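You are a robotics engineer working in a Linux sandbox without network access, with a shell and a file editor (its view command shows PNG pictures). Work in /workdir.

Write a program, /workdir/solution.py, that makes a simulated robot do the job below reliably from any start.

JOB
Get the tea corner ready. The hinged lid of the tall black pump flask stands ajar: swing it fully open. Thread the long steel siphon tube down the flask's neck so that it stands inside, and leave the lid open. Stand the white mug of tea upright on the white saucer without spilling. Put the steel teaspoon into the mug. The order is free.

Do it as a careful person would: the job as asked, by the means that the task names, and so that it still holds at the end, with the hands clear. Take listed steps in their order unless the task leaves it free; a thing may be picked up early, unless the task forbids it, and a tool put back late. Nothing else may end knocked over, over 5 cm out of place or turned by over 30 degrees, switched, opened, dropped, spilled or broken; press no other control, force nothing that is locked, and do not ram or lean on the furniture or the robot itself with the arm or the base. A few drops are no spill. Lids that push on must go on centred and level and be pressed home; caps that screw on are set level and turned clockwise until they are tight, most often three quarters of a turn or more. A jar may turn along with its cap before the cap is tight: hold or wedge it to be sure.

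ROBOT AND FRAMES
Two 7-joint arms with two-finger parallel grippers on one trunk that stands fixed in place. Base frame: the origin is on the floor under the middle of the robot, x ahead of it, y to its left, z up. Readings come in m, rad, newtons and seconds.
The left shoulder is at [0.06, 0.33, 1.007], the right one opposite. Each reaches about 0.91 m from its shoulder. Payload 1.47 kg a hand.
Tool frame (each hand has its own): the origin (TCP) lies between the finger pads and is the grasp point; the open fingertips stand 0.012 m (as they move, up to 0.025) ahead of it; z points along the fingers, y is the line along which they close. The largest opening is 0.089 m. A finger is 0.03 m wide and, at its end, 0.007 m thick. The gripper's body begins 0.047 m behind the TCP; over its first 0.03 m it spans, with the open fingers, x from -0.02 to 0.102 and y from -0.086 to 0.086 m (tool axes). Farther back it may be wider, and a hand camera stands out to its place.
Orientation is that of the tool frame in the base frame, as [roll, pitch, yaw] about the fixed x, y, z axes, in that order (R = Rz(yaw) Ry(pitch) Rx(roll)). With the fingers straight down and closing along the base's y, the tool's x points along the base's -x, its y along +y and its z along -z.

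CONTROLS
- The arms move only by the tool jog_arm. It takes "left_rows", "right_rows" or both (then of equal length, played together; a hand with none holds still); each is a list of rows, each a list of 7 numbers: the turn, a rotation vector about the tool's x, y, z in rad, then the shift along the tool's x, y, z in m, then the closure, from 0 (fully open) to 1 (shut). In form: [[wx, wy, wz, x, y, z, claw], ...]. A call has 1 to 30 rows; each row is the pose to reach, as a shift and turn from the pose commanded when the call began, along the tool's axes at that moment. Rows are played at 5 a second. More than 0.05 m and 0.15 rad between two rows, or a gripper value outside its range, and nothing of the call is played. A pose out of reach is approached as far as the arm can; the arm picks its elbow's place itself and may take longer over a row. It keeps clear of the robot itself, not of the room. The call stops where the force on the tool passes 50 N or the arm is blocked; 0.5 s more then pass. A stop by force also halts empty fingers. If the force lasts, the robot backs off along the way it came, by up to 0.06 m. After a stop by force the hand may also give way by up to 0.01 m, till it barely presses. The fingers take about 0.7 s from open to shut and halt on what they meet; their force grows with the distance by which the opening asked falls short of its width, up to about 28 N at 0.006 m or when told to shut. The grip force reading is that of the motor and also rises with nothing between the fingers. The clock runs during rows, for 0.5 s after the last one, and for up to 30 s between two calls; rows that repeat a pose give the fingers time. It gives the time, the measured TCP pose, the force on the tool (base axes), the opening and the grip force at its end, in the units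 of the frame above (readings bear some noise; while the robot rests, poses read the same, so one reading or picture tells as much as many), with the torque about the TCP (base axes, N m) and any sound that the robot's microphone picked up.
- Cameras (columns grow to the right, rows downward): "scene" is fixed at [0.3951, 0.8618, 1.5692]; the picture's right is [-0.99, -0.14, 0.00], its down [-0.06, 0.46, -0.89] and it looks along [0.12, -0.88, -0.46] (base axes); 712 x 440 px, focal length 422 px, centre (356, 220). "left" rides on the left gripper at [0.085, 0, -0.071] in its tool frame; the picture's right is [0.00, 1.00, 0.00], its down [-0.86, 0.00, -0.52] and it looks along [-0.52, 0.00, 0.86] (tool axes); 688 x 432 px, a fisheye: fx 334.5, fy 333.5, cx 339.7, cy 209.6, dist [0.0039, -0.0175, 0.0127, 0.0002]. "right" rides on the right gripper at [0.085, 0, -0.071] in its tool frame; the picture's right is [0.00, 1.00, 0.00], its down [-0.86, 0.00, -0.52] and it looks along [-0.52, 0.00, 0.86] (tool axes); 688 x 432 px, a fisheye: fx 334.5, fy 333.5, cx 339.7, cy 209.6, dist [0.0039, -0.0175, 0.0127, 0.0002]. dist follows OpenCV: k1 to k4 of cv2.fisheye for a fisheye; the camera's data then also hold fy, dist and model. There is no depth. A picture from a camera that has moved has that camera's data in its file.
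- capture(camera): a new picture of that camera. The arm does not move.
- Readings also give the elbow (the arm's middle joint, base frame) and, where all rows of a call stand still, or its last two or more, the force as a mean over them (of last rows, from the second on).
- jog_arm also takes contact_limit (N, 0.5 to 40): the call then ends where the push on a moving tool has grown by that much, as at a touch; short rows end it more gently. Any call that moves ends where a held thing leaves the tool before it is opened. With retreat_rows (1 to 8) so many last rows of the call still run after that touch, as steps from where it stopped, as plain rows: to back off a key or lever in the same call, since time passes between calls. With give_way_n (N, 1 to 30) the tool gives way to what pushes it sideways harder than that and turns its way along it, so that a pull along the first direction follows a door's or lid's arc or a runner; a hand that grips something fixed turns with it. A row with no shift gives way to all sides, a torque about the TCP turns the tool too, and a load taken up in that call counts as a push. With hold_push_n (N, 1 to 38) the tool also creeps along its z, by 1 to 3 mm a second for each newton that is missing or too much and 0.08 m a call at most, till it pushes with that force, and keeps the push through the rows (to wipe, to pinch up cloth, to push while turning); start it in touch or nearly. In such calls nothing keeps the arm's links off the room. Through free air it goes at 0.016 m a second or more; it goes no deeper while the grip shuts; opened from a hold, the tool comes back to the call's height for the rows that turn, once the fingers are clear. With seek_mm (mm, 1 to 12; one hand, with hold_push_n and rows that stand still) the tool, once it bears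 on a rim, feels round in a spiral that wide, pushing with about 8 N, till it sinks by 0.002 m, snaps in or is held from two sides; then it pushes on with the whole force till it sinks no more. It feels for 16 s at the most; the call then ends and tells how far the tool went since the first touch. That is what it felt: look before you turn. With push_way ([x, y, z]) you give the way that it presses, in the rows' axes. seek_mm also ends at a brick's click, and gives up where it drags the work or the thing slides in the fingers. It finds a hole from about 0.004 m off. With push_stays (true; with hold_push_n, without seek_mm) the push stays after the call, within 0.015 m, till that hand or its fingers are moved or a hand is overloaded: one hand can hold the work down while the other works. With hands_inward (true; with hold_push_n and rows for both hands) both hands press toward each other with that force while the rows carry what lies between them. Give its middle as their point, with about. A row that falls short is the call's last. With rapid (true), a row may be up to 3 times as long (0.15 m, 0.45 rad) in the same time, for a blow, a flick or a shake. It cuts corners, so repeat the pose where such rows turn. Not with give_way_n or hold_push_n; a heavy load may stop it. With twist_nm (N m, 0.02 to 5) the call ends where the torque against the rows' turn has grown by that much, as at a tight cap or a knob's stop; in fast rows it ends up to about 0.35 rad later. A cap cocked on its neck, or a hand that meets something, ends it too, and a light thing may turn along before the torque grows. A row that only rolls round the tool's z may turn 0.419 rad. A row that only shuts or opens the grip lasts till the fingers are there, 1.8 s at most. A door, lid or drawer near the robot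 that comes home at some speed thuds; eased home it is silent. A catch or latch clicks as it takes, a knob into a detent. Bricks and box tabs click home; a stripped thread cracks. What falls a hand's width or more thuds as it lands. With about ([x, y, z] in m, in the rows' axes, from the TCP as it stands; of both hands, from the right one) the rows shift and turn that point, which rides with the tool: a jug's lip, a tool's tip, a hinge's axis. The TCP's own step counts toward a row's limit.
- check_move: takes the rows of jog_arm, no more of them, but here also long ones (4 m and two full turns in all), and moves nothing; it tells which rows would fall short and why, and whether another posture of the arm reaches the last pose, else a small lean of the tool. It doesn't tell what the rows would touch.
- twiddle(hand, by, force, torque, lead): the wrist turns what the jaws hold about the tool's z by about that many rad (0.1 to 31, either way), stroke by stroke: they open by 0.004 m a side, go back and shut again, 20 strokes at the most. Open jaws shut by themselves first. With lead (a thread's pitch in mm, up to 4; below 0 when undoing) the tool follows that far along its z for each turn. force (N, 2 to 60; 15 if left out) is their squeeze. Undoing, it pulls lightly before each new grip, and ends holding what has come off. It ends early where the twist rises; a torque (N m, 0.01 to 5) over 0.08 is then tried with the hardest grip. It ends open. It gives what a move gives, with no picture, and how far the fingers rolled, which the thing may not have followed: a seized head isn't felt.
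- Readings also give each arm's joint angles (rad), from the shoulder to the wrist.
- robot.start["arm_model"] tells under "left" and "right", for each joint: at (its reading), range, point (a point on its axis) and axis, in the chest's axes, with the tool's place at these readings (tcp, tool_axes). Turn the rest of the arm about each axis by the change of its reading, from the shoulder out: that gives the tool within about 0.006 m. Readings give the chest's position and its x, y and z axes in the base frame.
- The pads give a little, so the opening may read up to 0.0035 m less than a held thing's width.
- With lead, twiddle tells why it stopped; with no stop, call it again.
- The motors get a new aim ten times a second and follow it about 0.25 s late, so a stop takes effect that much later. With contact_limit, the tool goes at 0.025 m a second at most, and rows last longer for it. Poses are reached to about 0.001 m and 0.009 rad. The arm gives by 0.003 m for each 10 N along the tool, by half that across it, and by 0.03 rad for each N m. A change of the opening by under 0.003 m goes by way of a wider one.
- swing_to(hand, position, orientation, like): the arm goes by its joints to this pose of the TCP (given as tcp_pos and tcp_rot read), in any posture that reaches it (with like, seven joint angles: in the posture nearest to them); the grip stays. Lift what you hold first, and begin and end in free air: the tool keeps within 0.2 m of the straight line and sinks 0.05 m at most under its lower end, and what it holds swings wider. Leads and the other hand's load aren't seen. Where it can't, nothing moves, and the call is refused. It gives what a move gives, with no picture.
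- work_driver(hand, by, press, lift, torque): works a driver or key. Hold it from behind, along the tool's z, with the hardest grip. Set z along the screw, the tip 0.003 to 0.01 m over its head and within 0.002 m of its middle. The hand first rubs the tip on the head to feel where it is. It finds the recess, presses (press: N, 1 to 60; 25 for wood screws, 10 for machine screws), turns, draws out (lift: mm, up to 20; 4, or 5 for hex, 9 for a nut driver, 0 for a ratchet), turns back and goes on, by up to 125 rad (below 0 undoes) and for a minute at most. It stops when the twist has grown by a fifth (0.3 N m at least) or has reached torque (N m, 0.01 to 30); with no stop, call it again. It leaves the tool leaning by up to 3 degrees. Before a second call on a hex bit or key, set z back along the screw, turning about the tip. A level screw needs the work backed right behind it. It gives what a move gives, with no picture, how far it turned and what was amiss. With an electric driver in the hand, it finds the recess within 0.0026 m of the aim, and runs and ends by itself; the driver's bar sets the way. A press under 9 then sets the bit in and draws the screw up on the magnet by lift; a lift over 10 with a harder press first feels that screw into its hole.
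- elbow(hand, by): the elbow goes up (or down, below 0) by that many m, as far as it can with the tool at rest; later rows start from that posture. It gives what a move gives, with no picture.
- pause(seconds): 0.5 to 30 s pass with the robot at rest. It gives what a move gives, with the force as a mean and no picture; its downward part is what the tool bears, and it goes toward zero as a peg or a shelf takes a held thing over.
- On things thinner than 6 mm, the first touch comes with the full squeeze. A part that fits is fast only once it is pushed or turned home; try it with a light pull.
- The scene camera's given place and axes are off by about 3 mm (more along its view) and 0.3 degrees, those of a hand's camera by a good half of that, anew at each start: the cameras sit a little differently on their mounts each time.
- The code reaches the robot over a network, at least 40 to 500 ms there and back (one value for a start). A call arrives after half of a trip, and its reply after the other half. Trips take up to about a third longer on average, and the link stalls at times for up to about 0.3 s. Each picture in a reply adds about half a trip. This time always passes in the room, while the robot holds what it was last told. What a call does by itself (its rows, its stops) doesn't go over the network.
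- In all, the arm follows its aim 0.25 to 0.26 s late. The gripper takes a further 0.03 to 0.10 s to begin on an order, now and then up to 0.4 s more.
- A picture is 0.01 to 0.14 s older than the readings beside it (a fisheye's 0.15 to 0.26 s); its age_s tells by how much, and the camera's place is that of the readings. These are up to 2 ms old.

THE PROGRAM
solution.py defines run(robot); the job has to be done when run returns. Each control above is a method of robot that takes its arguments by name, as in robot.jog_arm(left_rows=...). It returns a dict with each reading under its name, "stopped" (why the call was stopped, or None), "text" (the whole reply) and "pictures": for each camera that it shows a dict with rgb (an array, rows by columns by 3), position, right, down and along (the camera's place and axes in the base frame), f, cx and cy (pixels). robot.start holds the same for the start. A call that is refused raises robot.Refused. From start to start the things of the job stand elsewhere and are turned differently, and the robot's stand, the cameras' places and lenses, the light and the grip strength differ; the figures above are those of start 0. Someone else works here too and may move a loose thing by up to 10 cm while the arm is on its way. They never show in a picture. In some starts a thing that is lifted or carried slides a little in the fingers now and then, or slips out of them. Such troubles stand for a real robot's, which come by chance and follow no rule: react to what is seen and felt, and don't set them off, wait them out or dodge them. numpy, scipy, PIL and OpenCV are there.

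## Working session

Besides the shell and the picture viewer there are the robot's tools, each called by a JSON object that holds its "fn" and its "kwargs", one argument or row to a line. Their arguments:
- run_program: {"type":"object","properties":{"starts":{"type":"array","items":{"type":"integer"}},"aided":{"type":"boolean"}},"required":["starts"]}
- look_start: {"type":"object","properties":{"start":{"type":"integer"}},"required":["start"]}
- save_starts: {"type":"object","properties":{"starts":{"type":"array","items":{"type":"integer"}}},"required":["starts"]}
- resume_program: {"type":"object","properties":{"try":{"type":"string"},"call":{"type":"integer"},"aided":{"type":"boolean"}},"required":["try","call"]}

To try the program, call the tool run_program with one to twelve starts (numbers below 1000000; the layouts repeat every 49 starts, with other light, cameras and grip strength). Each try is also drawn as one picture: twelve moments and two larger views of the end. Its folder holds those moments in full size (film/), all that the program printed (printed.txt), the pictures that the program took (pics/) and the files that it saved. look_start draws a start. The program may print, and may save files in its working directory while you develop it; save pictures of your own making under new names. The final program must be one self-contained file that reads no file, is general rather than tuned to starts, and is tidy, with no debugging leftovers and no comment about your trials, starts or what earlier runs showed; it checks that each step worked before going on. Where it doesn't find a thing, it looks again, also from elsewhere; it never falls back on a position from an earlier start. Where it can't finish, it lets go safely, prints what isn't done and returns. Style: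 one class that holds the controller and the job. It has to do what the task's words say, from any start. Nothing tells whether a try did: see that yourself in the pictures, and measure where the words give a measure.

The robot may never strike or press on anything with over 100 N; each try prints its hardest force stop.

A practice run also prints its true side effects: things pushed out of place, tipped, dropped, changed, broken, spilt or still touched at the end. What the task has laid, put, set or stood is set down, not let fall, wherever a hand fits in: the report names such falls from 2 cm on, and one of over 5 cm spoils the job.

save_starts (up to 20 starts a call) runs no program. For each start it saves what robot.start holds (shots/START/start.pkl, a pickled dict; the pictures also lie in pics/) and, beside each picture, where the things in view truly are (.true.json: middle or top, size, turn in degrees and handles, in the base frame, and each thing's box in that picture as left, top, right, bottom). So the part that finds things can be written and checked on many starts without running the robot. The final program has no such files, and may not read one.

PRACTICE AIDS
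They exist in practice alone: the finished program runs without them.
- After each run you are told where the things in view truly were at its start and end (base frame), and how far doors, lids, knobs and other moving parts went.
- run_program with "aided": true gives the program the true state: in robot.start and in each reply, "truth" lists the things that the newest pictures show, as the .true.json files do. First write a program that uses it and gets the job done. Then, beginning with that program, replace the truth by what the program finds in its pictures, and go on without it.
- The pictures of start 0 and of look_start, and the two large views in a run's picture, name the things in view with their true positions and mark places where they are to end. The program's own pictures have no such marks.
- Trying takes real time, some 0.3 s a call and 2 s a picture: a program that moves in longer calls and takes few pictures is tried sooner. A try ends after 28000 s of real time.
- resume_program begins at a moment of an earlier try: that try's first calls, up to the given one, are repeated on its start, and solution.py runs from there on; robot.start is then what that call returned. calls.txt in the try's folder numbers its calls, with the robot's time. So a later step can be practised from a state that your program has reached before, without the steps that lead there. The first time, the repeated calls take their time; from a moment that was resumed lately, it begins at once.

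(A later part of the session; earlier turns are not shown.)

```bash
cd /workdir; cat dev/parts/0_head.py dev/parts/1_core.py
```

```text
"""Gets the tea corner ready: lid open, siphon in the flask, mug on the saucer, spoon in the mug."""
from contextlib import suppress
from types import SimpleNamespace

import cv2
import numpy as np
from scipy.spatial.transform import Rotation

HANDS = ("left", "right")
X, Y, Z = np.eye(3)
COUNTER = 0.900

# The kitchen's fittings, measured from the corner where the counter's front edge meets the side wall.
# A solid is a box (x0, x1, y0, y1, z0, z1) or a post (x, y, radius, z0, z1).
ROOM = {
    "counter": [(0.0, 0.7, 0.0, 2.5, 0.0, COUNTER)],
    "walls": [(-1.5, 0.8, -0.3, -0.015, 0.0, 2.6), (0.0, 0.7, -0.1, 0.005, 0.0, 0.985), (0.56, 0.9, -0.3, 2.5, 0.0, 2.6)],
    "cabinet": [(-0.03, 0.7, -0.1, 0.335, 1.497, 2.6)],
    "tap": [(0.40, 0.6, 0.82, 1.17, COUNTER, 1.26)],
    "bottles": [(0.376, 0.534, 0.044, COUNTER, 1.13), (0.376, 0.534, 0.025, 1.13, 1.197),
                (0.453, 0.608, 0.044, COUNTER, 1.197), (0.523, 0.503, 0.044, COUNTER, 1.197),
                (0.478, 0.700, 0.056, COUNTER, 1.125)],
    "unseen": [(0.0, 0.6, 0.0, 0.8, COUNTER, 1.0)],
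}
# The parts of the counter that are looked over, one after another.
SPOTS = [(0.22, 0.66), (0.15, 0.36), (0.08, 0.56), (0.32, 0.42), (0.12, 0.14), (0.40, 0.20)]
# Where the granite ends: (from, to, way onto the granite, way off it).
GRANITE_BORDERS = [
    ((0.0, 0.03, 0.888), (0.0, 0.72, 0.888), (1, 0, 0.3), (-0.5, 0, -1)),
    ((0.02, -0.015, 0.983), (0.5, -0.015, 0.983), (0, 1, -0.5), (0, -0.5, 1)),
    ((0.07, 0.768, COUNTER), (0.4, 0.768, COUNTER), (0, -1, 0), (0, 1, 0)),
    ((0.027, 0.82, COUNTER), (0.027, 1.2, COUNTER), (-0.5, 0, 0), (1, 0, 0)),
]

# Balls that enclose the right arm, stretched upright: (link, x, y, z from the shoulder, radius).
ARM_BALLS = np.array([
    (1, 0, .095, 0, .055), (1, 0, .09, .12, .052), (1, 0, .045, .125, .054), (1, 0, 0, .14, .056),
    (1, 0, 0, .19, .052), (2, .02, 0, .24, .052), (2, .052, 0, .293, .056), (2, .052, -.045, .293, .05),
    (3, .052, -.09, .293, .05), (3, .012, -.095, .335, .044), (3, -.025, -.085, .38, .048),
    (3, -.025, -.04, .385, .048), (3, -.025, 0, .40, .05), (3, -.025, 0, .45, .046),
    (4, -.025, 0, .50, .046), (4, -.025, -.04, .54, .044), (4, -.025, -.075, .585, .04),
    (4, -.025, -.07, .635, .046), (5, -.025, -.03, .635, .044), (5, -.025, 0, .635, .046),
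    (5, -.065, 0, .635, .046)])
# Balls that enclose the hand's camera, its body and the wrist's end, in the tool frame.
HAND_BALLS = np.array([
    (.089, 0, -.088, .026), (.055, 0, -.11, .016), (-.041, 0, -.10, .026), (-.041, 0, -.118, .026),
    *[(x, y, -.057, .011) for x in (-.012, .012) for y in (-.041, -.014, .014, .041)],
    (0, 0, -.074, .025), (0, .029, -.074, .025), (0, -.029, -.074, .025), (0, .021, -.10, .033),
    (0, -.021, -.10, .033), (0, .011, -.135, .039), (0, -.011, -.135, .039), (0, 0, -.165, .044),
    (0, 0, -.205, .044), (0, 0, -.25, .048)])
CAMERA_AT = np.array([0.085, 0.0, -0.071])
CAMERA_SQUINT = 0.34
WIDEST = 0.089
FAR = 0.05
PIXEL = 0.00125
# How like a thing a spot looks: by chance, enough for a closer look, and beyond doubt.
CHANCE, LIKELY, SURE = 0.25, 0.42, 0.62
# What may stand between a camera and each thing, or be taken for it.
HIDERS = {"mug": ("bottles", "flask", "lid"), "saucer": ("bottles", "flask", "lid", "mug"),
          "siphon": ("bottles", "flask", "lid", "mug"), "spoon": ("bottles", "flask", "lid", "mug", "siphon")}

# The flask, in a frame on the floor under its axis with x toward the spout; the lid, in a frame on its hinge.
FLASK = [(0, 0, .072, COUNTER, 1.148), (.06, .135, -.027, .027, 1.125, 1.177), (.023, .06, -.006, .006, 1.175, 1.193),
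         (-.107, -.06, -.011, .011, .99, 1.13), (-.08, -.056, -.02, .02, 1.14, 1.187)]
LID = [(.068, 0, .067, 0, .04), (.068, 0, .024, -.014, .048), (.12, .165, -.027, .027, .005, .035),
       (.16, .198, -.022, .022, .005, .02)]
# Their outlines: (radius, z) of body, steel band, collar, lid and plunger; half the corners of handle, spout and beak.
FLASK_RINGS = [[(.071, .901), (.069, .92), (.0677, 1.01), (.0662, 1.1116)], [(.072, 1.1116), (.072, 1.13)],
               [(.0668, 1.13), (.0636, 1.1762)], [(.063, 0), (.063, .0274), (.0506, .039), (.032, .0434)],
               [(.0214, 0), (.0214, -.008)]]
FLASK_HALVES = [[(x, .0045, z) for x in xs for z in zs] for xs, zs in
                [((-.066, -.097), (.997, 1.005)), ((-.094, -.102), (1.002, 1.117)), ((-.066, -.097), (1.114, 1.122))]]
FLASK_HALVES += [[(x, y, z) for x, y, zs in sections for z in zs] for sections in
                 [[(.06, .025, (1.14, 1.1744)), (.1114, .0176, (1.14, 1.1744)), (.13, .011, (1.136, 1.1706))],
                  [(.12, .027, (.0044, .03)), (.152, .021, (.006, .019)), (.194, .014, (.005,))]]]
HINGE = np.array([-0.068, 0.0, 1.179])
LID_OPEN, LID_SLACK = np.radians(95), np.radians(5)
NECK = 1.150

# The siphon, in a frame on its flange with z from the tip to the head: (z, radius) of balls that enclose it.
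SIPHON_BALLS = np.array([(0, 0, z, r) for z, r in [(.016, .02), (-.006, .026), (-.02, .017)]]
                        + [(0, 0, z, .007) for z in np.linspace(-.04, -.205, 10)])
SIPHON_LENGTH, SIPHON_WIDTH, SIPHON_SEAT, SIPHON_OPENING = 0.2105, 0.047, 0.016, 0.064
SIPHON_LYING = (0, 0, 0.0245), Rotation.from_euler("y", 84.3, degrees=True).as_matrix()
# How far short of its seat the siphon may be let go where the hand does not fit in, and what that costs.
RISES = {0.008: 0.0, 0.016: 0.3, 0.03: 1.1, 0.045: 2.3, 0.06: 4.2, 0.08: 6.7, 0.11: 9.7}
MUG_RADIUS, MUG_HEIGHT, MUG_CARRY, MUG_PULL = 0.0385, 0.089, 0.042, 1.6
MUG_HANDLE = np.array([(.044, 0, .074), (.053, 0, .074), (.061, 0, .071), (.067, 0, .063), (.069, 0, .052),
                       (.069, 0, .042), (.066, 0, .032), (.059, 0, .025), (.05, 0, .021)])
MUG_BALLS = np.array([(0, 0, .03, .042), (0, 0, .06, .042), (.058, 0, .05, .024)])
SAUCER_RADIUS, SAUCER_HEIGHT, SAUCER_FLOOR = 0.081, 0.021, 0.006
SPOON_LENGTH, SPOON_OPENING = 0.140, 0.036
SPOON_BALLS = np.array([(x, 0, .008, r) for x, r in [(-.06, .01), (-.02, .008), (.005, .008), (.03, .012), (.052, .018)]])
SHAPES = {"siphon": [(0, 0, 0.024, -0.025, 0.027), (0, 0, 0.005, -SIPHON_LENGTH, 0)],
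          "mug": [(0, 0, MUG_RADIUS, 0, MUG_HEIGHT), (0.03, 0.079, -0.009, 0.009, 0.015, 0.085)],
          "saucer": [(0, 0, SAUCER_RADIUS, 0, SAUCER_HEIGHT)], "spoon": [(-0.07, 0.07, -0.014, 0.014, 0, 0.014)]}


class Trouble(Exception):
    """A step did not go as it should."""


class NoWay(Trouble):
    """No safe way was found for a move."""


class Lost(Trouble):
    """A thing is nowhere to be seen."""


class TeaCorner:
    """The controller and the job."""

    def __init__(self, robot):
        self.robot = robot
        self.now = robot.start
        self.rng = np.random.default_rng(0)
        self.chest = np.array(self.now["chest position"], float)
        self.chain = {hand: self.read_chain(hand) for hand in HANDS}
        self.aim = {hand: self.tool(hand) for hand in HANDS}
        self.claw = {hand: 0.0 for hand in HANDS}
        self.load = {hand: np.zeros((0, 4)) for hand in HANDS}
        self.held, self.grip, self.width, self.trail = None, np.eye(4), 0.0, []
        self.solids, self.places, self.frames = {}, {}, {}
        self.scenes, self.lifted = [], set()
        self.corner, self.lid = np.zeros(3), 0.0
        self.resting = {hand: True for hand in HANDS}
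        self.trunk = [self.post(-0.10, 0.0, 0.035, 0.7, 1.55), self.box(-0.14, 0.01, -0.09, 0.09, 1.49, 1.60),
                      self.box(-0.17, 0.17, -0.48, 0.48, 0.0, 0.745)]

    # ---------------------------------------------------------------- geometry

    @staticmethod
    def unit(v):
        v = np.asarray(v, float)
        return v / np.linalg.norm(v, axis=-1, keepdims=True)

    @staticmethod
    def mesh(*choices):
        """All combinations of the choices, as one flat array for each."""
        return [part.ravel() for part in np.meshgrid(*choices)]

    @staticmethod
    def bearing(angle):
        return np.stack([np.cos(angle), np.sin(angle), np.zeros_like(angle, float)], -1)

    @staticmethod
    def pose(place=(0, 0, 0), axes=np.eye(3)):
        """4 x 4 poses from places and rotation matrices."""
        place = np.asarray(place, float)
        T = np.zeros(np.broadcast_shapes(place.shape[:-1], axes.shape[:-2]) + (4, 4))
        T[..., :3, :3], T[..., :3, 3], T[..., 3, 3] = axes, place, 1
        return T

    @staticmethod
    def spin(axis, angle):
        """Rotation matrices about unit axes."""
        turn = np.asarray(angle, float)[..., None] * axis
        return Rotation.from_rotvec(turn.reshape(-1, 3)).as_matrix().reshape(turn.shape + (3,))

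    @classmethod
    def facing(cls, heading, pitch, roll=0.0):
        """Tool axes with the fingers at this heading and pitch below level; at no roll the camera is beneath."""
        return cls.spin(Z, heading) @ cls.spin(Y, np.asarray(pitch) + np.pi / 2) @ cls.spin(Z, roll)

    @staticmethod
    def shifted(T, by):
        T = np.array(T, float)
        T[..., :3, 3] += by
        return T

    @staticmethod
    def carry(T, points):
        """Points of a pose's own frame, in the base frame."""
        return np.asarray(points, float) @ np.swapaxes(T[..., :3, :3], -1, -2) + (
            T[..., None, :3, 3] if T.ndim > 2 else T[:3, 3])

    @staticmethod
    def apart(A, B):
        """Distance and angle between two poses."""
        cosine = (np.trace(A[:3, :3].T @ B[:3, :3]) - 1) / 2
        return np.linalg.norm(A[:3, 3] - B[:3, 3]), np.arccos(np.clip(cosine, -1, 1))

    @classmethod
    def between(cls, A, B, count):
        """Evenly spaced poses after A, ending at B."""
        turn = Rotation.from_matrix(A[:3, :3].T @ B[:3, :3]).as_rotvec()
        part = np.arange(1, count + 1)[:, None] / count
        poses = np.tile(np.eye(4), (count, 1, 1))
        poses[:, :3, :3] = A[:3, :3] @ Rotation.from_rotvec(part * turn).as_matrix()
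        poses[:, :3, 3] = A[:3, 3] + part * (B[:3, 3] - A[:3, 3])
        return poses

    @classmethod
    def trace(cls, poses, step, turn):
        """The way through these poses in short steps, without its first pose."""
        parts = []
        for A, B in zip(poses[:-1], poses[1:]):
            distance, angle = cls.apart(A, B)
            parts.append(cls.between(A, B, int(np.ceil(max(distance / step, angle / turn, 1.0) - 1e-6))))
        return np.concatenate(parts)

    def climb(self, score, rows, spread, rounds, brood, shrink=0.8):
        """Betters each row of parameters by random steps that shrink; gives the rows and their scores, best first."""
        rows, values, each = np.array(rows, float), score(rows), np.arange(len(rows))
        for k in range(rounds):
            steps = self.rng.normal(0, 1, (len(rows), brood, rows.shape[1])) * self.rng.uniform(0.2, 1.2, (brood, 1))
            tries = rows[:, None] + steps * spread * shrink ** k
            scores = score(tries.reshape(-1, rows.shape[1])).reshape(len(rows), brood)
            better = scores.max(1) > values
            rows[better], values[better] = tries[each, scores.argmax(1)][better], scores.max(1)[better]
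        order = np.argsort(-values)
        return rows[order], values[order]

    # ---------------------------------------------------------------- solids to keep clear of

    @classmethod
    def box(cls, x0, x1, y0, y1, z0, z1, frame=np.eye(4)):
        low, high = np.array([x0, y0, z0]), np.array([x1, y1, z1])
        return frame @ cls.pose((low + high) / 2), (high - low) / 2, None

    @classmethod
    def post(cls, x, y, radius, z0, z1, frame=np.eye(4), bore=None):
        middle = 0.0 if bore is None else (radius + bore) / 2
        return frame @ cls.pose((x, y, (z0 + z1) / 2)), np.array([radius - middle, (z1 - z0) / 2]), middle

    @staticmethod
    def gap(solids, centres, radii):
        """For each group of balls, the distance to the nearest solid, up to FAR."""
        groups = np.ascontiguousarray(centres.reshape(-1, *centres.shape[-2:]).T, np.float32)
        radii, least = np.float32(radii)[:, None], np.full(groups.shape[2], FAR)
        low, high = (groups - radii).min(1).T - FAR, (groups + radii).max(1).T + FAR
        for frame, half, middle in solids:
            extent = np.abs(frame[:3, :3]) @ (half if middle is None else half[[0, 0, 1]] + (middle, middle, 0))
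            near = ((low < frame[:3, 3] + extent) & (high > frame[:3, 3] - extent)).all(1)
            if near.any():
                x, y, z = np.float32(frame[:3, :3].T) @ (groups[..., near].reshape(3, -1) - np.float32(frame[:3, 3:]))
                sides = (x, y, z) if middle is None else (np.sqrt(x * x + y * y) - float(middle), z)
                parts = [np.abs(side) - float(size) for side, size in zip(sides, half)]
                outside = np.sqrt(sum(np.maximum(part, 0) ** 2 for part in parts))
                gaps = (outside + np.minimum(np.maximum.reduce(parts), 0)).reshape(len(radii), -1) - radii
                least[near] = np.minimum(least[near], gaps.min(0))
        return least.reshape(centres.shape[:-2])

    def scenery(self, skip=()):
        return [solid for name, solids in self.solids.items() if name not in skip for solid in solids]

    @classmethod
    def build(cls, shape, frame=np.eye(4)):
        return [(cls.box if len(sizes) == 6 else cls.post)(*sizes, frame) for sizes in shape]

    # ---------------------------------------------------------------- the arms' model

    def read_chain(self, hand):
        """The arm's joint lines, tool pose and balls with all joints at zero."""
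        model = self.now["arm_model"][hand]
        lines = np.stack([np.c_[self.unit(model["axis"]), np.zeros(7)], np.c_[model["point"] + self.chest, np.ones(7)]], 2)
        links = self.links(self.twists(lines), -np.array([model["at"]]))[0]
        tool = self.pose(model["tcp"] + self.chest, Rotation.from_matrix(np.transpose(model["tool_axes"])).as_matrix())
        lines = links @ lines
        return SimpleNamespace(
            lines=lines, twists=self.twists(lines), tool=links[6] @ tool, range=np.array(model["range"]),
            base=lines[0, :3, 1], shoulder=lines[1, :3, 1],
            balls=lines[0, :3, 1] + ARM_BALLS[:, 1:4] * (1, 1 if hand == "right" else -1, 1))

    @staticmethod
    def twists(lines):
        twists = np.zeros((len(lines), 4, 4))
        twists[:, :3, :3] = np.cross(np.eye(3), lines[:, None, :3, 0])
        twists[:, :3, 3] = np.cross(lines[:, :3, 1], lines[:, :3, 0])
        return twists

    @staticmethod
    def links(twists, q):
        """How far each link has moved from the posture of these twists, for rows of joint angles."""
        terms = np.stack([np.broadcast_to(np.eye(4), twists.shape), twists, twists @ twists], 1).reshape(7, 3, 16)
        links = (np.stack([np.ones_like(q.T), np.sin(q.T), 1 - np.cos(q.T)], 2) @ terms).reshape(7, -1, 4, 4)
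        for k in range(1, 7):
            links[k] = links[k - 1] @ links[k]
        return np.swapaxes(links, 0, 1)

    def tool_at(self, hand, q):
< truncated lines 283-307 >
...owed."""
        postures, good = [], np.ones(len(q), bool)
        for k in range(ways.shape[1]):
            after, met = self.solve(hand, q, ways[:, k], 5)
            good &= met & (np.abs(after - q).max(1) < 0.6)
            q = after
            postures.append(q)
        return np.stack(postures, 1), good

    def slack(self, hand, q):
        """How far the joints are from their ends, and the elbow from being stretched."""
        limits = self.chain[hand].range
        return np.minimum(np.minimum(q - limits[:, 0], limits[:, 1] - q).min(-1), q[..., 3] - 0.50)

    def spare_reach(self, poses, hands=HANDS):
        """Roughly how much farther than to these tool poses the nearest of these hands could reach."""
        wrists = poses[..., :3, 3] - 0.246 * poses[..., :3, 2]
        return 0.71 - np.min([np.linalg.norm(wrists - self.chain[hand].shoulder, axis=-1) for hand in hands], 0)

    @staticmethod
    def fingertip(opening):
        """How far the fingertips stand ahead of the TCP at this opening."""
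        return np.sqrt(0.055 ** 2 - (opening / 2 - 0.009) ** 2) - 0.0295

    def finger_balls(self, opening):
        tip, half, part = self.fingertip(opening), opening / 2, max(opening, 0.0) / WIDEST
        balls = [(x, half + 0.0035, tip - back, 0.0045) for x, back in
                 ((-0.011, 0.004), (0, 0.004), (0.011, 0.004), (-0.011, 0.014), (0.011, 0.014))]
        balls += [(x, half + 0.007, tip - back, 0.009) for x in (-0.007, 0.007) for back in (0.022, 0.036)]
        knuckle = np.array([0, 0.043 + 0.034 * part ** 0.75, -0.040 - 0.028 * part ** 1.6, 0.012])
        balls += [knuckle, (knuckle + (0, half + 0.007, tip - 0.046, 0.014)) / 2]
        return np.concatenate([np.array(balls) * (1, side, 1, 1) for side in (-1, 1)])

    def bare_balls(self, opening):
        return np.concatenate([HAND_BALLS, self.finger_balls(opening)])

    def hand_balls(self, hand):
        return np.concatenate([self.bare_balls(self.opening(hand)), self.load[hand]])

    def hand_gap(self, poses, balls, solids):
        return self.gap(solids, self.carry(poses, balls[:, :3]), balls[:, 3])

    def arm_balls(self, hand, q):
        chain = self.chain[hand]
        links = self.links(chain.twists, q)
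        moved = links[:, ARM_BALLS[:, 0].astype(int), :3]
        return (moved[..., :3] @ chain.balls[..., None])[..., 0] + moved[..., 3], links[:, 6] @ chain.tool

    def limb(self, hand, laden=True):
        """Centres and radii of the balls that enclose an arm and its hand as they stand."""
        balls = self.hand_balls(hand) if laden else self.bare_balls(self.opening(hand))
        arm = self.arm_balls(hand, self.joints(hand)[None])[0][0]
        return np.r_[arm, self.carry(self.tool(hand), balls[:, :3])], np.r_[ARM_BALLS[:, 4], balls[:, 3] + 0.002]

    @staticmethod
    def ball_gap(centres, radii, others, other_radii):
        """For each group of balls, the distance to the nearest of the other balls."""
        centres, others = np.float32(centres), np.float32(others)
        gaps = centres @ np.swapaxes(-2 * others, -1, -2)
        gaps += (centres ** 2).sum(-1)[..., None] + 1e-5
        gaps += (others ** 2).sum(-1)[..., None, :]
        return (np.sqrt(gaps, out=gaps) - np.float32(radii[:, None] + other_radii)).min((1, 2))

    def arm_gap(self, hand, q, balls, solids, alone=False):
        """The arm's least distance to the solids, and that of arm and hand to the robot itself."""
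        arm, tool = self.arm_balls(hand, q)
        grip, upper = self.carry(tool, balls[:, :3]), ARM_BALLS[:, 0] < 4
        centres, radii = np.concatenate([arm, grip], 1), np.r_[ARM_BALLS[:, 4], balls[:, 3]]
        columns = [self.post(*chain.base[:2], 0.065, 0.7, 1.06) for chain in self.chain.values()]
        body = [self.gap(self.trunk, centres, radii) - 0.01, self.gap(columns, centres[:, 5:], radii[5:]),
                self.ball_gap(grip, balls[:, 3], arm[:, upper], ARM_BALLS[upper, 4]),
                self.ball_gap(grip[:, :1], balls[:1, 3], arm[:, ~upper], ARM_BALLS[~upper, 4]) + 0.01]
        if not alone:
            body.append(self.ball_gap(centres, radii, *self.limb(self.other(hand))))
        return np.minimum(self.gap(solids, arm, ARM_BALLS[:, 4]), np.minimum.reduce(body) - 0.015)

    # ---------------------------------------------------------------- planning

    def rate(self, hand, along, balls, alone=False):
        """The worth of runs of postures, from the room and the joint travel that they leave, and which are safe."""
        room = self.arm_gap(hand, along.reshape(-1, 7), balls, self.scenery(), alone).reshape(along.shape[:2]).min(1)
        slack = self.slack(hand, along).min(1)
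        return np.minimum(room, 0.035) / 0.035 + np.minimum(slack, 0.35) / 0.35, (room > 0.003) & (slack > 0.04)

    def postures(self, hand, ways, balls, alone=False):
        """First postures from which the arm can follow these tool ways: the ways' indices, postures and worths."""
        limits, seeds = self.chain[hand].range, int(np.clip(1200 // max(len(ways), 1), 8, 200))
        q = self.rng.uniform(limits[:, 0] * 0.8, limits[:, 1] * 0.8, (len(ways), seeds, 7))
        q[:, :seeds // 2] = self.joints(hand) + self.rng.normal(0, 0.5, (len(ways), seeds // 2, 7))
        q[:, 0] = self.joints(hand)
        index = np.repeat(np.arange(len(ways)), seeds)
        q, met = self.solve(hand, q.reshape(-1, 7), ways[index, 0], 25)
        met &= self.slack(hand, q) > 0.04
        met[met] = self.rate(hand, q[met, None], balls, alone)[1]
        along, good = self.follow(hand, q[met], ways[index[met]])
        index, along = index[met][good], along[good]
        worth, safe = self.rate(hand, along, balls, alone)
        return index[safe], along[safe, 0], worth[safe]

    def routes(self, hand, goals, bends, ways, balls):
        """Tool routes toward the goal postures, with their worths and which are safe.

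        A row of bends bows a route in joint space, and shifts the tool early, midway and late.
        """
        start, own, part = self.joints(hand), self.hand_balls(hand), np.linspace(0, 1, 41)
        done = np.interp(part, (0, 0.12, 0.88, 1), (0, 0.04, 0.96, 1))[:, None]
        q = start + done * (goals[:, None] - start) + np.sin(np.pi * done) * bends[:, None, :7]
        shifts = np.array([np.interp(part, (0, 0.15, 0.5, 0.85, 1), knot) for knot in np.eye(5)[1:4]]).T
        poses = self.shifted(self.tool_at(hand, q.reshape(-1, 7)).reshape(len(goals), -1, 4, 4),
                             0.15 * shifts @ bends[:, 7:].reshape(-1, 3, 3))
        gaps, places = self.hand_gap(poses, own, self.scenery()), poses[..., :3, 3]
        need = np.minimum.reduce([np.full(gaps.shape, 0.022)] + [
            np.minimum(gaps[:, [end]] - 0.003, 0.010) + 0.06 * np.linalg.norm(places - places[:, [end]], axis=-1)
            for end in (0, -1)])
        lack = np.maximum(need - gaps, 0)
        along, good = self.follow(hand, np.tile(start, (len(goals), 1)), np.concatenate([poses[:, 1:], ways[:, 1:]], 1))
        (going, clear), (there, safe) = self.rate(hand, along[:, 3:39:2], own), self.rate(hand, along[:, 39:], balls)
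        worth = (there + 0.4 * (going - 2) - 0.1 * np.linalg.norm(np.diff(along[:, :40], axis=1), axis=-1).sum(1)
                 - 30 * lack.max(1) - 100 * lack.mean(1) - 1.0 * ~good)
        if len(self.load[hand]):
            x, y, z = np.moveaxis(self.carry(poses, self.load[hand][:1, :3])[:, :, 0] - self.corner, -1, 0)
            overboard = np.maximum(0.08 - x, 0) + np.maximum(y - 0.7, 0)
            worth -= 30 * overboard.mean(1) + 5 * np.maximum(z - np.maximum(z[:, :1], z[:, -1:]), 0).mean(1)
        return poses[:, 1:], worth, good & clear & safe & ~lack.any(1)

    def plan(self, hand, ways, merit, balls):
        """Picks one of the tool ways and breeds a free route to its start: (way's index, route), or None."""
        balls, best, bred = self.hand_balls(hand) if balls is None else balls, None, []
        index, goals, hope = self.postures(hand, ways, balls)
        merit = merit[index]
        hope = hope + merit - 0.1 * np.linalg.norm(goals - self.joints(hand), axis=1)
        order = np.argsort(-hope)
        backs = np.zeros((len(order), 16))
        backs[:, 7:10], backs[:, 13:] = -0.3 * self.aim[hand][:3, 2], -0.5 * ways[index, 0, :3, 2]
        tries = [(goal, backs[goal] * back) for goal in order[:32] for back in (0, 1)]
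        for generation in range(20 if len(order) else 0):
            picked, bends = (np.array(part) for part in zip(*tries))
            routes, worth, safe = self.routes(hand, goals[picked], bends, ways[index[picked]], balls)
            worth += merit[picked]
            k = np.argmax(worth + 1000 * safe)
            if safe[k] and (best is None or worth[k] > best[0]):
                best = worth[k], index[picked[k]], routes[k]
            if best and best[0] > hope.max() - 0.3 - 0.15 * generation:
                break
            bred = sorted(bred + list(zip(worth + safe, tries)), key=lambda entry: -entry[0])[:12]
            tries = [(goal, bend + self.rng.normal(0, spread, 16) * (self.rng.random(16) < 0.5))
                     for _, (goal, bend) in bred for spread in (0.1, 0.2, 0.3, 0.5)]
            tries += [(goal, backs[goal] + self.rng.normal(0, 0.3, 16)) for goal in self.rng.choice(order[:200], 16)]
        return best and best[1:]

    # ---------------------------------------------------------------- readings and moves

    @staticmethod
    def other(hand):
        return "left" if hand == "right" else "right"

    def tool(self, hand):
        return self.pose(self.now[hand + "_tcp_pos"], Rotation.from_euler("xyz", self.now[hand + "_tcp_rot"]).as_matrix())

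    def joints(self, hand):
        return np.array(self.now[hand + "_joint angles"], float)

    def opening(self, hand):
        return float(self.now[hand + "_opening"])

    def settle(self, hand, reply, aim):
        """Takes a move's readings; tells whether the hand got where it was sent."""
        self.now = reply
        self.resting[hand] = False
        distance, angle = self.apart(aim, self.tool(hand))
        close = not reply["stopped"] and distance < 0.004 and angle < 0.03
        self.aim[hand] = aim if close else self.tool(hand)
        if len(self.load[hand]) and self.claw[hand] == 1 and self.opening(hand) < 0.3 * self.width:
            name = self.release(hand)
            self.set_fingers(hand, 0.01)
            raise Trouble(f"the {name} slipped out of the fingers")
        return not reply["stopped"] and distance < 0.012 and angle < 0.08

    def jog(self, hand, poses, step=0.03, turn=0.12, **options):
        """Moves the tool straight from pose to pose; tells whether it arrived without a stop."""
        way = self.trace([self.aim[hand], *poses], step, turn)
        for part in np.array_split(way, int(np.ceil(len(way) / 30))):
            own = np.linalg.inv(self.aim[hand]) @ part
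            rows = np.c_[Rotation.from_matrix(own[:, :3, :3]).as_rotvec(), own[:, :3, 3],
                         np.full(len(own), self.claw[hand])]
            arrived = self.settle(hand, self.robot.jog_arm(**{hand + "_rows": rows.tolist()}, **options), part[-1])
            if len(self.load[hand]):
                self.trail += list(part[:1 + np.argmin([sum(self.apart(pose, self.aim[hand])) for pose in part])])
            if not arrived:
                return False
        return True

    def set_fingers(self, hand, opening):
        claw = float(np.clip(1 - opening / WIDEST, 0, 1))
        if claw != self.claw[hand]:
            self.claw[hand] = claw
            self.jog(hand, [self.aim[hand]] * 2)

    def move(self, hand, poses, step=0.03, turn=0.12):
        if not self.jog(hand, poses, step, turn):
            raise Trouble(f"the {hand} hand did not get where it was sent ({self.now['stopped'] or 'out of reach'})")

    def travel(self, hand, route):
        """Follows a planned route, gently with a load, leaving out poses that lie too close together."""
        kept, (step, turn) = [self.aim[hand]], (0.025, 0.1) if len(self.load[hand]) else (0.04, 0.13)
        for pose, after in zip(route[:-1], route[1:]):
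            distance, angle = self.apart(kept[-1], after)
            if distance > step or angle > turn:
                kept.append(pose)
        self.move(hand, kept[1:] + [route[-1]], step, turn)

    def ease(self, hand, poses, limit, step=0.005):
        """Moves the tool slowly and stops at a touch; tells how far short of the last pose it ends."""
        self.jog(hand, poses, step, 0.05, contact_limit=limit)
        return self.apart(self.aim[hand], poses[-1])[0]

    def prospects(self, hand, ways, balls):
        """Each way's worth for this hand if the other arm makes room; -inf where it cannot follow."""
        best = np.full(len(ways), -np.inf)
        index, _, worth = self.postures(hand, ways, balls, alone=True)
        np.maximum.at(best, index, worth)
        return best

    def bring(self, hand, ways, merit, purpose, balls=None):
        """Brings this hand to the start of one of the ways; gives the way's index."""
        found = self.plan(hand, ways, merit, balls)
        if not found:
            raise NoWay(f"no safe way found {purpose}")
        self.travel(hand, found[1])
        return found[0]

    def approach(self, ways, merits, opening, purpose):
        """Brings either hand to the start of one of the ways, by their merits for each; gives the hand and the way's index."""
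        balls = self.bare_balls(opening)
        worth = {hand: np.max(merits[hand] + self.prospects(hand, ways, balls), initial=-np.inf) - 0.3 * self.resting[hand]
                 for hand in merits}
        for hand in sorted(worth, key=worth.get, reverse=True):
            if np.isfinite(worth[hand]):
                if not self.held:
                    self.rest(self.other(hand))
                if opening < self.opening(hand):
                    self.set_fingers(hand, opening)
                usable = np.flatnonzero(np.isfinite(merits[hand]))
                with suppress(NoWay):
                    k = self.bring(hand, ways[usable], merits[hand][usable], purpose, balls)
                    self.set_fingers(hand, opening)
                    return hand, usable[k]
        raise NoWay(f"no safe way found {purpose}")

    def rest(self, hand):
        """Parks a hand on its own side, off the counter."""
        if self.resting[hand]:
            return
        rand, side = self.rng.uniform, 1 if hand == "left" else -1
        places = rand((0.05, 0.3, 1.05), (0.32, 0.65, 1.3), (200, 3)) * (1, side, 1)
        poses = self.pose(places, self.facing(rand(-np.pi, np.pi, 200), rand(1.2, np.pi / 2, 200)))
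        poses = poses[self.hand_gap(poses, self.hand_balls(hand), self.scenery()) > 0.04]
        with suppress(NoWay):
            self.bring(hand, poses[:, None], 8 * np.minimum(self.corner[0] - 0.12 - poses[:, 0, 3], 0), "to rest")
            self.resting[hand] = True
```

```bash
cd /workdir; cat dev/parts/2a_sight.py dev/parts/2b_things.py
```

```text
    # ---------------------------------------------------------------- pictures

    @staticmethod
    def project(view, points):
        """Pixels of points in the base frame; those behind the camera fall outside the picture."""
        x, y, z = np.moveaxis((np.asarray(points, float) - view.position) @ view.axes.T, -1, 0)
        if view.dist is None:
            scale = 1 / np.maximum(z, 1e-3)
        else:
            off = np.sqrt(x * x + y * y) + 1e-9
            angle = np.minimum(np.arctan2(off, z), 1.5)
            scale = angle * np.polyval(np.r_[view.dist[::-1], 1], angle ** 2) / off
        return np.stack([view.cx + view.f * scale * x, view.cy + view.fy * scale * y], -1)

    @staticmethod
    def sample(image, pixels):
        """The image's values at these pixels, zero outside it."""
        flat = pixels.reshape(-1, 2)
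        rows = np.zeros((len(flat) // 1024 + 1, 1024, 2), np.float32)
        rows.reshape(-1, 2)[:len(flat)] = np.clip(flat, -9, 9999)
        values = cv2.remap(image, rows, None, cv2.INTER_LINEAR).reshape((-1,) + image.shape[2:])
        return values[:len(flat)].reshape(pixels.shape[:-1] + image.shape[2:])

    @staticmethod
    def blur(image, sigma):
        return cv2.GaussianBlur(image, (0, 0), sigma)

    @classmethod
    def slopes(cls, shade, sigma):
        shade = cls.blur(shade, sigma)
        return cv2.Sobel(shade, -1, 1, 0, scale=0.125), cv2.Sobel(shade, -1, 0, 1, scale=0.125)

    def cover(self, view, centres, radii):
        """The pixels that these balls cover."""
        mask = np.zeros(view.shade.shape, np.uint8)
        turn = np.arange(16)[:, None] * np.pi / 8
        for centre, radius in zip(centres, radii):
            ray = centre - view.position
            distance = np.linalg.norm(ray)
            if ray @ view.axes[2] > 0.3 * distance and distance > 1.2 * radius:
                side = self.unit(np.cross(ray, view.axes[0]))
                rim = np.cos(turn) * side + np.sin(turn) * np.cross(ray / distance, side)
                outline = self.project(view, centre + rim * radius * distance / np.sqrt(distance ** 2 - radius ** 2))
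                cv2.fillConvexPoly(mask, np.round(outline).astype(np.int32), 1)
        return mask > 0

    def read_picture(self, picture):
        """A picture with its camera, its measures of edge and speckle, and the pixels that the robot leaves free."""
        rgb = picture["rgb"].astype(np.float32)
        view = SimpleNamespace(
            rgb=rgb, shade=np.log(rgb.mean(2) + 10), position=np.array(picture["position"]),
            axes=np.array([picture["right"], picture["down"], picture["along"]]), f=picture["f"],
            fy=picture.get("fy", picture["f"]), cx=picture["cx"], cy=picture["cy"],
            dist=np.array(picture["dist"]) if picture.get("model") == "fisheye" else None)
        gx, gy = self.slopes(view.shade, 0.8)
        view.slope = np.dstack([gx, gy])
        xx, yy, xy = (self.blur(part, 2.5) for part in (gx * gx, gy * gy, gx * gy))
        weakest = np.maximum((xx + yy) / 2 - np.hypot((xx - yy) / 2, xy), 0)
        view.speckle = weakest / (weakest + 0.012 ** 2)
        rows, columns = np.indices(view.shade.shape)
        hidden = (view.dist is not None) & (np.hypot(columns - view.cx, rows - view.cy) > 1.0 * view.f)
        for hand in HANDS:
            hidden = hidden | self.cover(view, *self.limb(hand))
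        view.free = cv2.erode(np.uint8(~hidden), np.ones((5, 5), np.uint8), borderValue=0).astype(np.float32)
        return view

    def capture(self, camera):
        return self.read_picture(self.robot.capture(camera=camera)["pictures"][camera])

    def look(self, points, own, distance, slope, avoid=()):
        """Takes a picture of these points with an empty hand's camera, if possible not from toward the places to avoid."""
        rand, count, target = self.rng.uniform, 4000, np.mean(points, 0)
        hands = [hand for hand in HANDS if not len(self.load[hand])]
        axes = self.facing(rand(-np.pi, np.pi, count), rand(*slope, count), rand(-np.pi, np.pi, count))
        places = target - axes[..., 2] * rand(*distance, (count, 1))
        poses = self.pose(places, axes @ self.spin(Y, CAMERA_SQUINT)) @ self.pose(-CAMERA_AT)
        free = self.hand_gap(poses, self.bare_balls(WIDEST), self.scenery()) > 0.04
        free &= self.spare_reach(poses, hands) > 0.02
        poses, places, axes = poses[free], places[free], axes[free]
        rays = points - places[:, None]
        x, y, z = np.moveaxis(rays @ axes, -1, 0)
        lines = points[:, None] - rays[:, :, None] * np.linspace(0.15, 0.9, 12)[:, None]
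        clear = self.gap(self.scenery([*own, "counter"]), lines, np.full(12, 0.01)) > 0
        for hand in set(HANDS) - set(hands):
            clear &= self.ball_gap(lines.reshape(-1, 12, 3), np.full(12, 0.01), *self.limb(hand, False)).reshape(clear.shape) > 0
        merit = 5 * np.mean(clear & (np.abs(x) < 0.42 * z) & (np.abs(y) < z), 1)
        for place in avoid:
            merit += 2 * np.minimum(np.linalg.norm(axes[..., 2] - self.unit(target - place), axis=1), 0.9)
        best = np.argsort(-merit)[:120]
        return self.capture(self.approach(poses[best, None], dict.fromkeys(hands, merit[best]), WIDEST, "to look")[0])

    @classmethod
    def grid(cls, xs, ys, z=0.0):
        return np.stack(np.broadcast_arrays(xs[None, :], ys[:, None], z), -1)

    def rod_match(self, view, points, radius):
        """How well the view shows both edges of a rod along each row of points: 1 at best, 0 by chance."""
        side = radius * self.unit(np.cross(points[:, -1:] - points[:, :1], points - view.position))
        pixels = self.project(view, np.stack([points - side, points + side]))
        slope = self.sample(view.slope, pixels)
        power, across = (slope ** 2).sum(-1), (slope * self.unit(pixels[1] - pixels[0])).sum(-1) ** 2
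        return ((2 * across - power) / (power + 0.015 ** 2)).min(0).mean(-1)

    # ---------------------------------------------------------------- finding the kitchen

    def find_room(self, views):
        """Places the kitchen where its granite shows speckle and the wall, sink and cupboards next to it do not."""
        points, signs = [], []
        for start, end, inward, outward in GRANITE_BORDERS:
            for point in np.linspace(start, end, 14):
                for way, sign in ((inward, 1), (outward, -1)):
                    points += [point + np.multiply(way, depth) for depth in (0.004, 0.010, 0.018, 0.028, 0.045)]
                    signs += [sign] * 5
        points, signs = np.array(points), np.array(signs)
        best = np.array([0.35, -0.60, 0.0])
        for reach, step in ((0.45, 0.0125), (0.02, 0.002)):
            span = np.arange(-reach, reach + step / 2, step)
            corners = best + self.grid(span[np.abs(span) < 0.25], span).reshape(-1, 3)
            score = 0
            for view in views:
                sharp = np.clip(0.5 / np.linalg.norm(best + points - view.position, axis=1), 0, 1)
                pixels = self.project(view, corners[:, None] + points)
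                score = score + self.sample((view.speckle - 0.5) * view.free, pixels) @ (signs * sharp)
            best = corners[np.argmax(score)]
        self.corner = best + (0.004, -0.003, 0)
        self.solids = {name: self.build(shape, self.pose(self.corner)) for name, shape in ROOM.items()}

    # ---------------------------------------------------------------- finding things on the counter

    def from_above(self, view):
        """The view as seen straight down from its place, with measures of how each spot differs from granite."""
        origin, height = self.corner + (-0.2, -0.12, COUNTER), view.position[2] - COUNTER
        pixels = self.project(view, origin + self.grid(np.arange(720) * PIXEL, np.arange(960) * PIXEL))
        rgb, free = np.log(self.sample(self.blur(view.rgb, 0.6), pixels) + 10), self.sample(view.free, pixels)
        cx, cy = (view.position - origin)[:2] / PIXEL
        plan = SimpleNamespace(position=view.position, axes=np.array([X, Y, -Z]), f=height / PIXEL, fy=height / PIXEL,
                               cx=cx, cy=cy, dist=None, free=cv2.erode(free, np.ones((3, 3))))
        plan.detail = np.linalg.norm(np.gradient(pixels, axis=0), axis=-1).astype(np.float32)
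        plan.detail = np.minimum(plan.detail, np.linalg.norm(np.gradient(pixels, axis=1), axis=-1).astype(np.float32))
        granite = np.zeros(free.shape, bool)
        granite[100:700, 165:520] = free[100:700, 165:520] > 0.9
        granite &= plan.detail >= np.median(plan.detail[granite]) if granite.any() else False
        if granite.sum() < 2000:
            granite[:], plan.free[:] = True, 0
        shade = rgb.mean(2)
        gx, gy = self.slopes(shade, 0.7)
        power = gx * gx + gy * gy
        usual = np.median(power[granite]) + 1e-6
        shade, (blue, green) = shade - np.median(shade[granite]), self.off_colour(rgb, granite, plan.free)
        plan.fields = {"edge": np.dstack([gy * gy - gx * gx, -2 * gx * gy]) / (power + 2 * usual)[..., None],
                       "plain": 1 - 2 * power / (power + usual), "light": np.clip(shade / 0.35, -1, 1),
                       "dark": np.clip(-shade / 0.7, -1, 1), "green": np.clip(green / 3, -1, 1),
                       "odd": 0.8 - 8 / (8 + blue * blue + green * green)}
        return plan

    def off_colour(self, rgb, granite, free):
        """How much bluer and greener than granite of the same shade each spot is, in units of the usual scatter."""
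        parts = rgb @ np.float32([(1 / 3, -1, -0.5), (1 / 3, 0, 1), (1 / 3, 1, -0.5)]) * free[..., None]
        parts = (self.blur(parts, 0.8) - self.blur(parts, 12) / (self.blur(free, 12)[..., None] + 1e-3)) * free[..., None]
        shade, tints = parts[..., :1], parts[..., 1:]
        flecks = np.abs(shade[granite, 0]) >= np.median(np.abs(shade[granite]))
        tints = tints - shade * np.median(tints[granite][flecks] / (shade[granite][flecks] + 1e-9), 0)
        return np.moveaxis(tints / (1.5 * np.median(np.abs(tints[granite]), 0) + 1e-4), -1, 0)

    def outline(self, view, solids):
        """The pixels that these solids cover."""
        mask, turn = np.zeros(view.free.shape, np.uint8), self.bearing(np.arange(16) * np.pi / 8)
        for frame, half, middle in solids:
            rim = np.array(self.mesh((-1, 1), (-1, 1), (0,))).T * half if middle is None else turn * (half[0] + middle)
            corners = self.carry(frame, np.r_[rim - half[-1] * Z, rim + half[-1] * Z])
            corners[:, 2] = np.minimum(corners[:, 2], view.position[2] - 0.02)
            cv2.fillConvexPoly(mask, cv2.convexHull(np.round(self.project(view, corners)).astype(np.int32)), 1)
        return mask

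    def weigh(self, plan, name, smear=0.0):
        """A plan's measures, weighted by how well this thing would be seen at each spot."""
        hidden = [solid for other in HIDERS.get(name, ()) for solid in self.solids.get(other, [])]
        weight = plan.free * np.minimum(plan.detail, 1) * (1 - cv2.dilate(self.outline(plan, hidden), np.ones((7, 7))))
        fields = {kind: (field.T * weight.T).T.copy() for kind, field in plan.fields.items()} | {"seen": weight}
        if smear:
            fields = {kind: self.blur(field, smear / PIXEL) for kind, field in fields.items()}
        return plan, fields

    def match(self, seen, frames, marks):
        """How well the weighed plans bear out a thing's marks at each of these poses."""
        frames, total = np.float32(frames), np.zeros(len(frames))
        turns = frames[:, :3, :3].transpose(1, 0, 2)
        for kind, rows in marks.items():
            rows = np.float32(rows)
            places, (tx, ty, tz) = turns @ rows[:, :3].T + frames[:, :3, 3].T[..., None], turns @ rows[:, 3:6].T
            for plan, fields in seen:
                x, y, z = places - np.float32(plan.position)[:, None, None]
                if kind == "edge":
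                    nx, ny, nz = ty * z - tz * y, tz * x - tx * z, tx * y - ty * x
                    out = rows[:, 6] / np.sqrt(nx * nx + ny * ny + nz * nz + 1e-8)
                    x, y, z = x + out * nx, y + out * ny, z + out * nz
                scale = np.float32(plan.f) / np.maximum(-z, 1e-3)
                values = self.sample(fields[kind], np.stack([x * scale + float(plan.cx), y * scale + float(plan.cy)], -1))
                if kind == "edge":
                    values = ((values[..., 0] * (ny * ny - nx * nx) - 2 * values[..., 1] * nx * ny)
                              / (nx * nx + ny * ny + 0.02 * z * z))
                total += values @ rows[:, 7]
        return total

    @classmethod
    def marks(cls, *strokes):
        """A thing's marks, by kind, from strokes: (kind, weight, points along it, distance of a tube's outline)."""
        marks = {}
        for kind, weight, points, *sides in strokes:
            points = np.array(points, float)
            along = cls.unit(np.gradient(points, axis=0)) if kind == "edge" else 0 * points
            for side in (-sides[0], sides[0]) if sides else (0,):
                rest = np.tile([side, weight / len(points) / (1 + len(sides))], (len(points), 1))
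                marks[kind] = np.r_[marks.get(kind, np.zeros((0, 8))), np.c_[points, along, rest]]
        spots = marks["edge"][::4, :7]
        return marks | {"seen": np.c_[spots, np.full(len(spots), -CHANCE / len(spots))]}

    @classmethod
    def ring(cls, radius, z, count):
        return cls.bearing((np.arange(count) + 0.5) * 2 * np.pi / count) * radius + z * Z

    def look_of(self, name):
        """What a thing looks like, in its own frame."""
        ring, line = self.ring, np.linspace
        if name == "saucer":
            return self.marks(("edge", 1.2, ring(.0805, .0195, 48)), ("plain", 0.25, ring(.07, .018, 16)),
                              ("light", 0.15, ring(.073, .019, 16)), ("light", -0.2, ring(.087, .019, 16)))
        if name == "mug":
            return self.marks(("edge", 0.65, ring(.038, .088, 40)), ("edge", 0.1, ring(.0345, .088, 24)),
                              ("light", 0.1, ring(.0365, .089, 20)), ("edge", 0.45, MUG_HANDLE, .006),
                              ("light", 0.05, MUG_HANDLE), ("dark", 0.1, ring(.015, .045, 6)),
                              ("edge", 0.2, ring(.037, .004, 20)))
        if name == "spoon":
            along = line(-.066, .018, 16)
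            handle = np.c_[along, 0 * along, np.interp(along, (-.068, -.045, 0, .02), (.001, .002, .01, .012))]
            bowl = ring(np.array([.022, .014, 0]), .008, 20)
            return self.marks(("edge", 0.15, handle[:8], .0038), ("edge", 0.2, handle[8:], .0025),
                              ("edge", 0.45, bowl + .047 * X), ("light", 0.15, handle), ("edge", -0.2, handle, .009),
                              ("dark", 0.25, np.r_[handle[::2] + .006 * Y, handle[::2] - .006 * Y]),
                              ("dark", 0.25, bowl[::2] * (1.25, 1.25, 1) + .047 * X),
                              ("edge", -0.15, line(-.11 * X, -.078 * X, 6), .003))
        tube = line(-.04 * Z, -.206 * Z, 20)
        return self.marks(("edge", 0.8, tube, .004), ("plain", 0.1, tube[::2]), ("dark", 0.25, ring(.016, .002, 8)),
                          ("dark", 0.1, line(.008 * Z, .024 * Z, 3)), ("edge", 0.2, ring(.0235, .005, 16)),
                          ("edge", 0.2, ring(.0235, -.016, 16)), ("edge", 0.15, line(-.004 * Z, .004 * Z, 3), .0235),
                          ("edge", -0.25, line(-.216 * Z, -.245 * Z, 5), .004), ("edge", -0.2, tube[::2], .011),
                          ("edge", -0.15, line(.04 * Z, .07 * Z, 5), .004))

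    def standing(self, name, rows):
        """Poses of a thing that rests on the counter, or of the mug on the saucer, from rows of x, y and heading."""
        places = np.c_[rows[:, :2], np.full(len(rows), COUNTER)]
        if name == "mug" and "saucer" in self.places:
            places[np.linalg.norm(rows[:, :2] - self.places["saucer"][:2], axis=1) < 0.1, 2] += SAUCER_FLOOR
        frames = self.pose(places, self.spin(Z, rows[:, 2]))
        return frames @ self.pose(*SIPHON_LYING) if name == "siphon" else frames

    def search(self, name, plans, known=None):
        """The best place for a thing, as x, y and heading, and how like the thing it looks there (about 1 at best).

        With a known place, only its surroundings are searched and it has the benefit of the doubt.
        """
        marks, count = self.look_of(name), {"saucer": 1, "mug": 12}.get(name, 60)
        blurred, sharp = ([self.weigh(plan, name, smear) for plan in plans] for smear in (0.002, 0.0))

        def score(rows):
            favour = 0 if known is None else 0.15 * np.exp(-(((rows - known) / (0.01, 0.01, 0.15)) ** 2).sum(1))
            return self.match(sharp, self.standing(name, rows), marks) + favour

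        places = self.grid(np.arange(0.0, 0.5, 0.005), np.arange(0.0, 0.76, 0.005)).reshape(-1, 3) + self.corner
        if known is not None:
            places = places[np.linalg.norm(places[:, :2] - known[:2], axis=1) < 0.125]
        rows = np.c_[np.repeat(places[:, :2], count, 0), np.tile(np.arange(count) * 2 * np.pi / count, len(places))]
        for every, keep in ((3, 20000), (1, 1500)):
            few = {kind: part[::every] * np.r_[np.ones(7), len(part) / len(part[::every])] for kind, part in marks.items()}
            scores = np.concatenate([self.match(blurred, self.standing(name, part), few)
                                     for part in np.array_split(rows, len(rows) // 4000 + 1)])
            rows = rows[np.argsort(-scores)[:keep]]
        rows = rows[np.sort(np.unique(np.round(rows / (0.015, 0.015, 0.3)), axis=0, return_index=True)[1])[:40]]
        rows = rows if known is None else np.r_[rows, [known] * 4]
        rows, values = self.climb(score, rows, (0.003, 0.003, 3.0 / count if count > 1 else 0.0), 12, 16)
        self.rivals = rows, values
        frame = self.standing(name, rows[:1])
        chance = self.match(sharp, frame, {"seen": marks["seen"]})[0]
        return rows[0], (self.match(sharp, frame, marks)[0] - chance) / max(-chance / CHANCE, 0.7)

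    def in_sight(self, name, plan):
        """How much of a thing a plan would show at its noted place."""
        return -self.match([self.weigh(plan, name)], self.frames[name][None], {"seen": self.look_of(name)["seen"]})[0] / CHANCE
```

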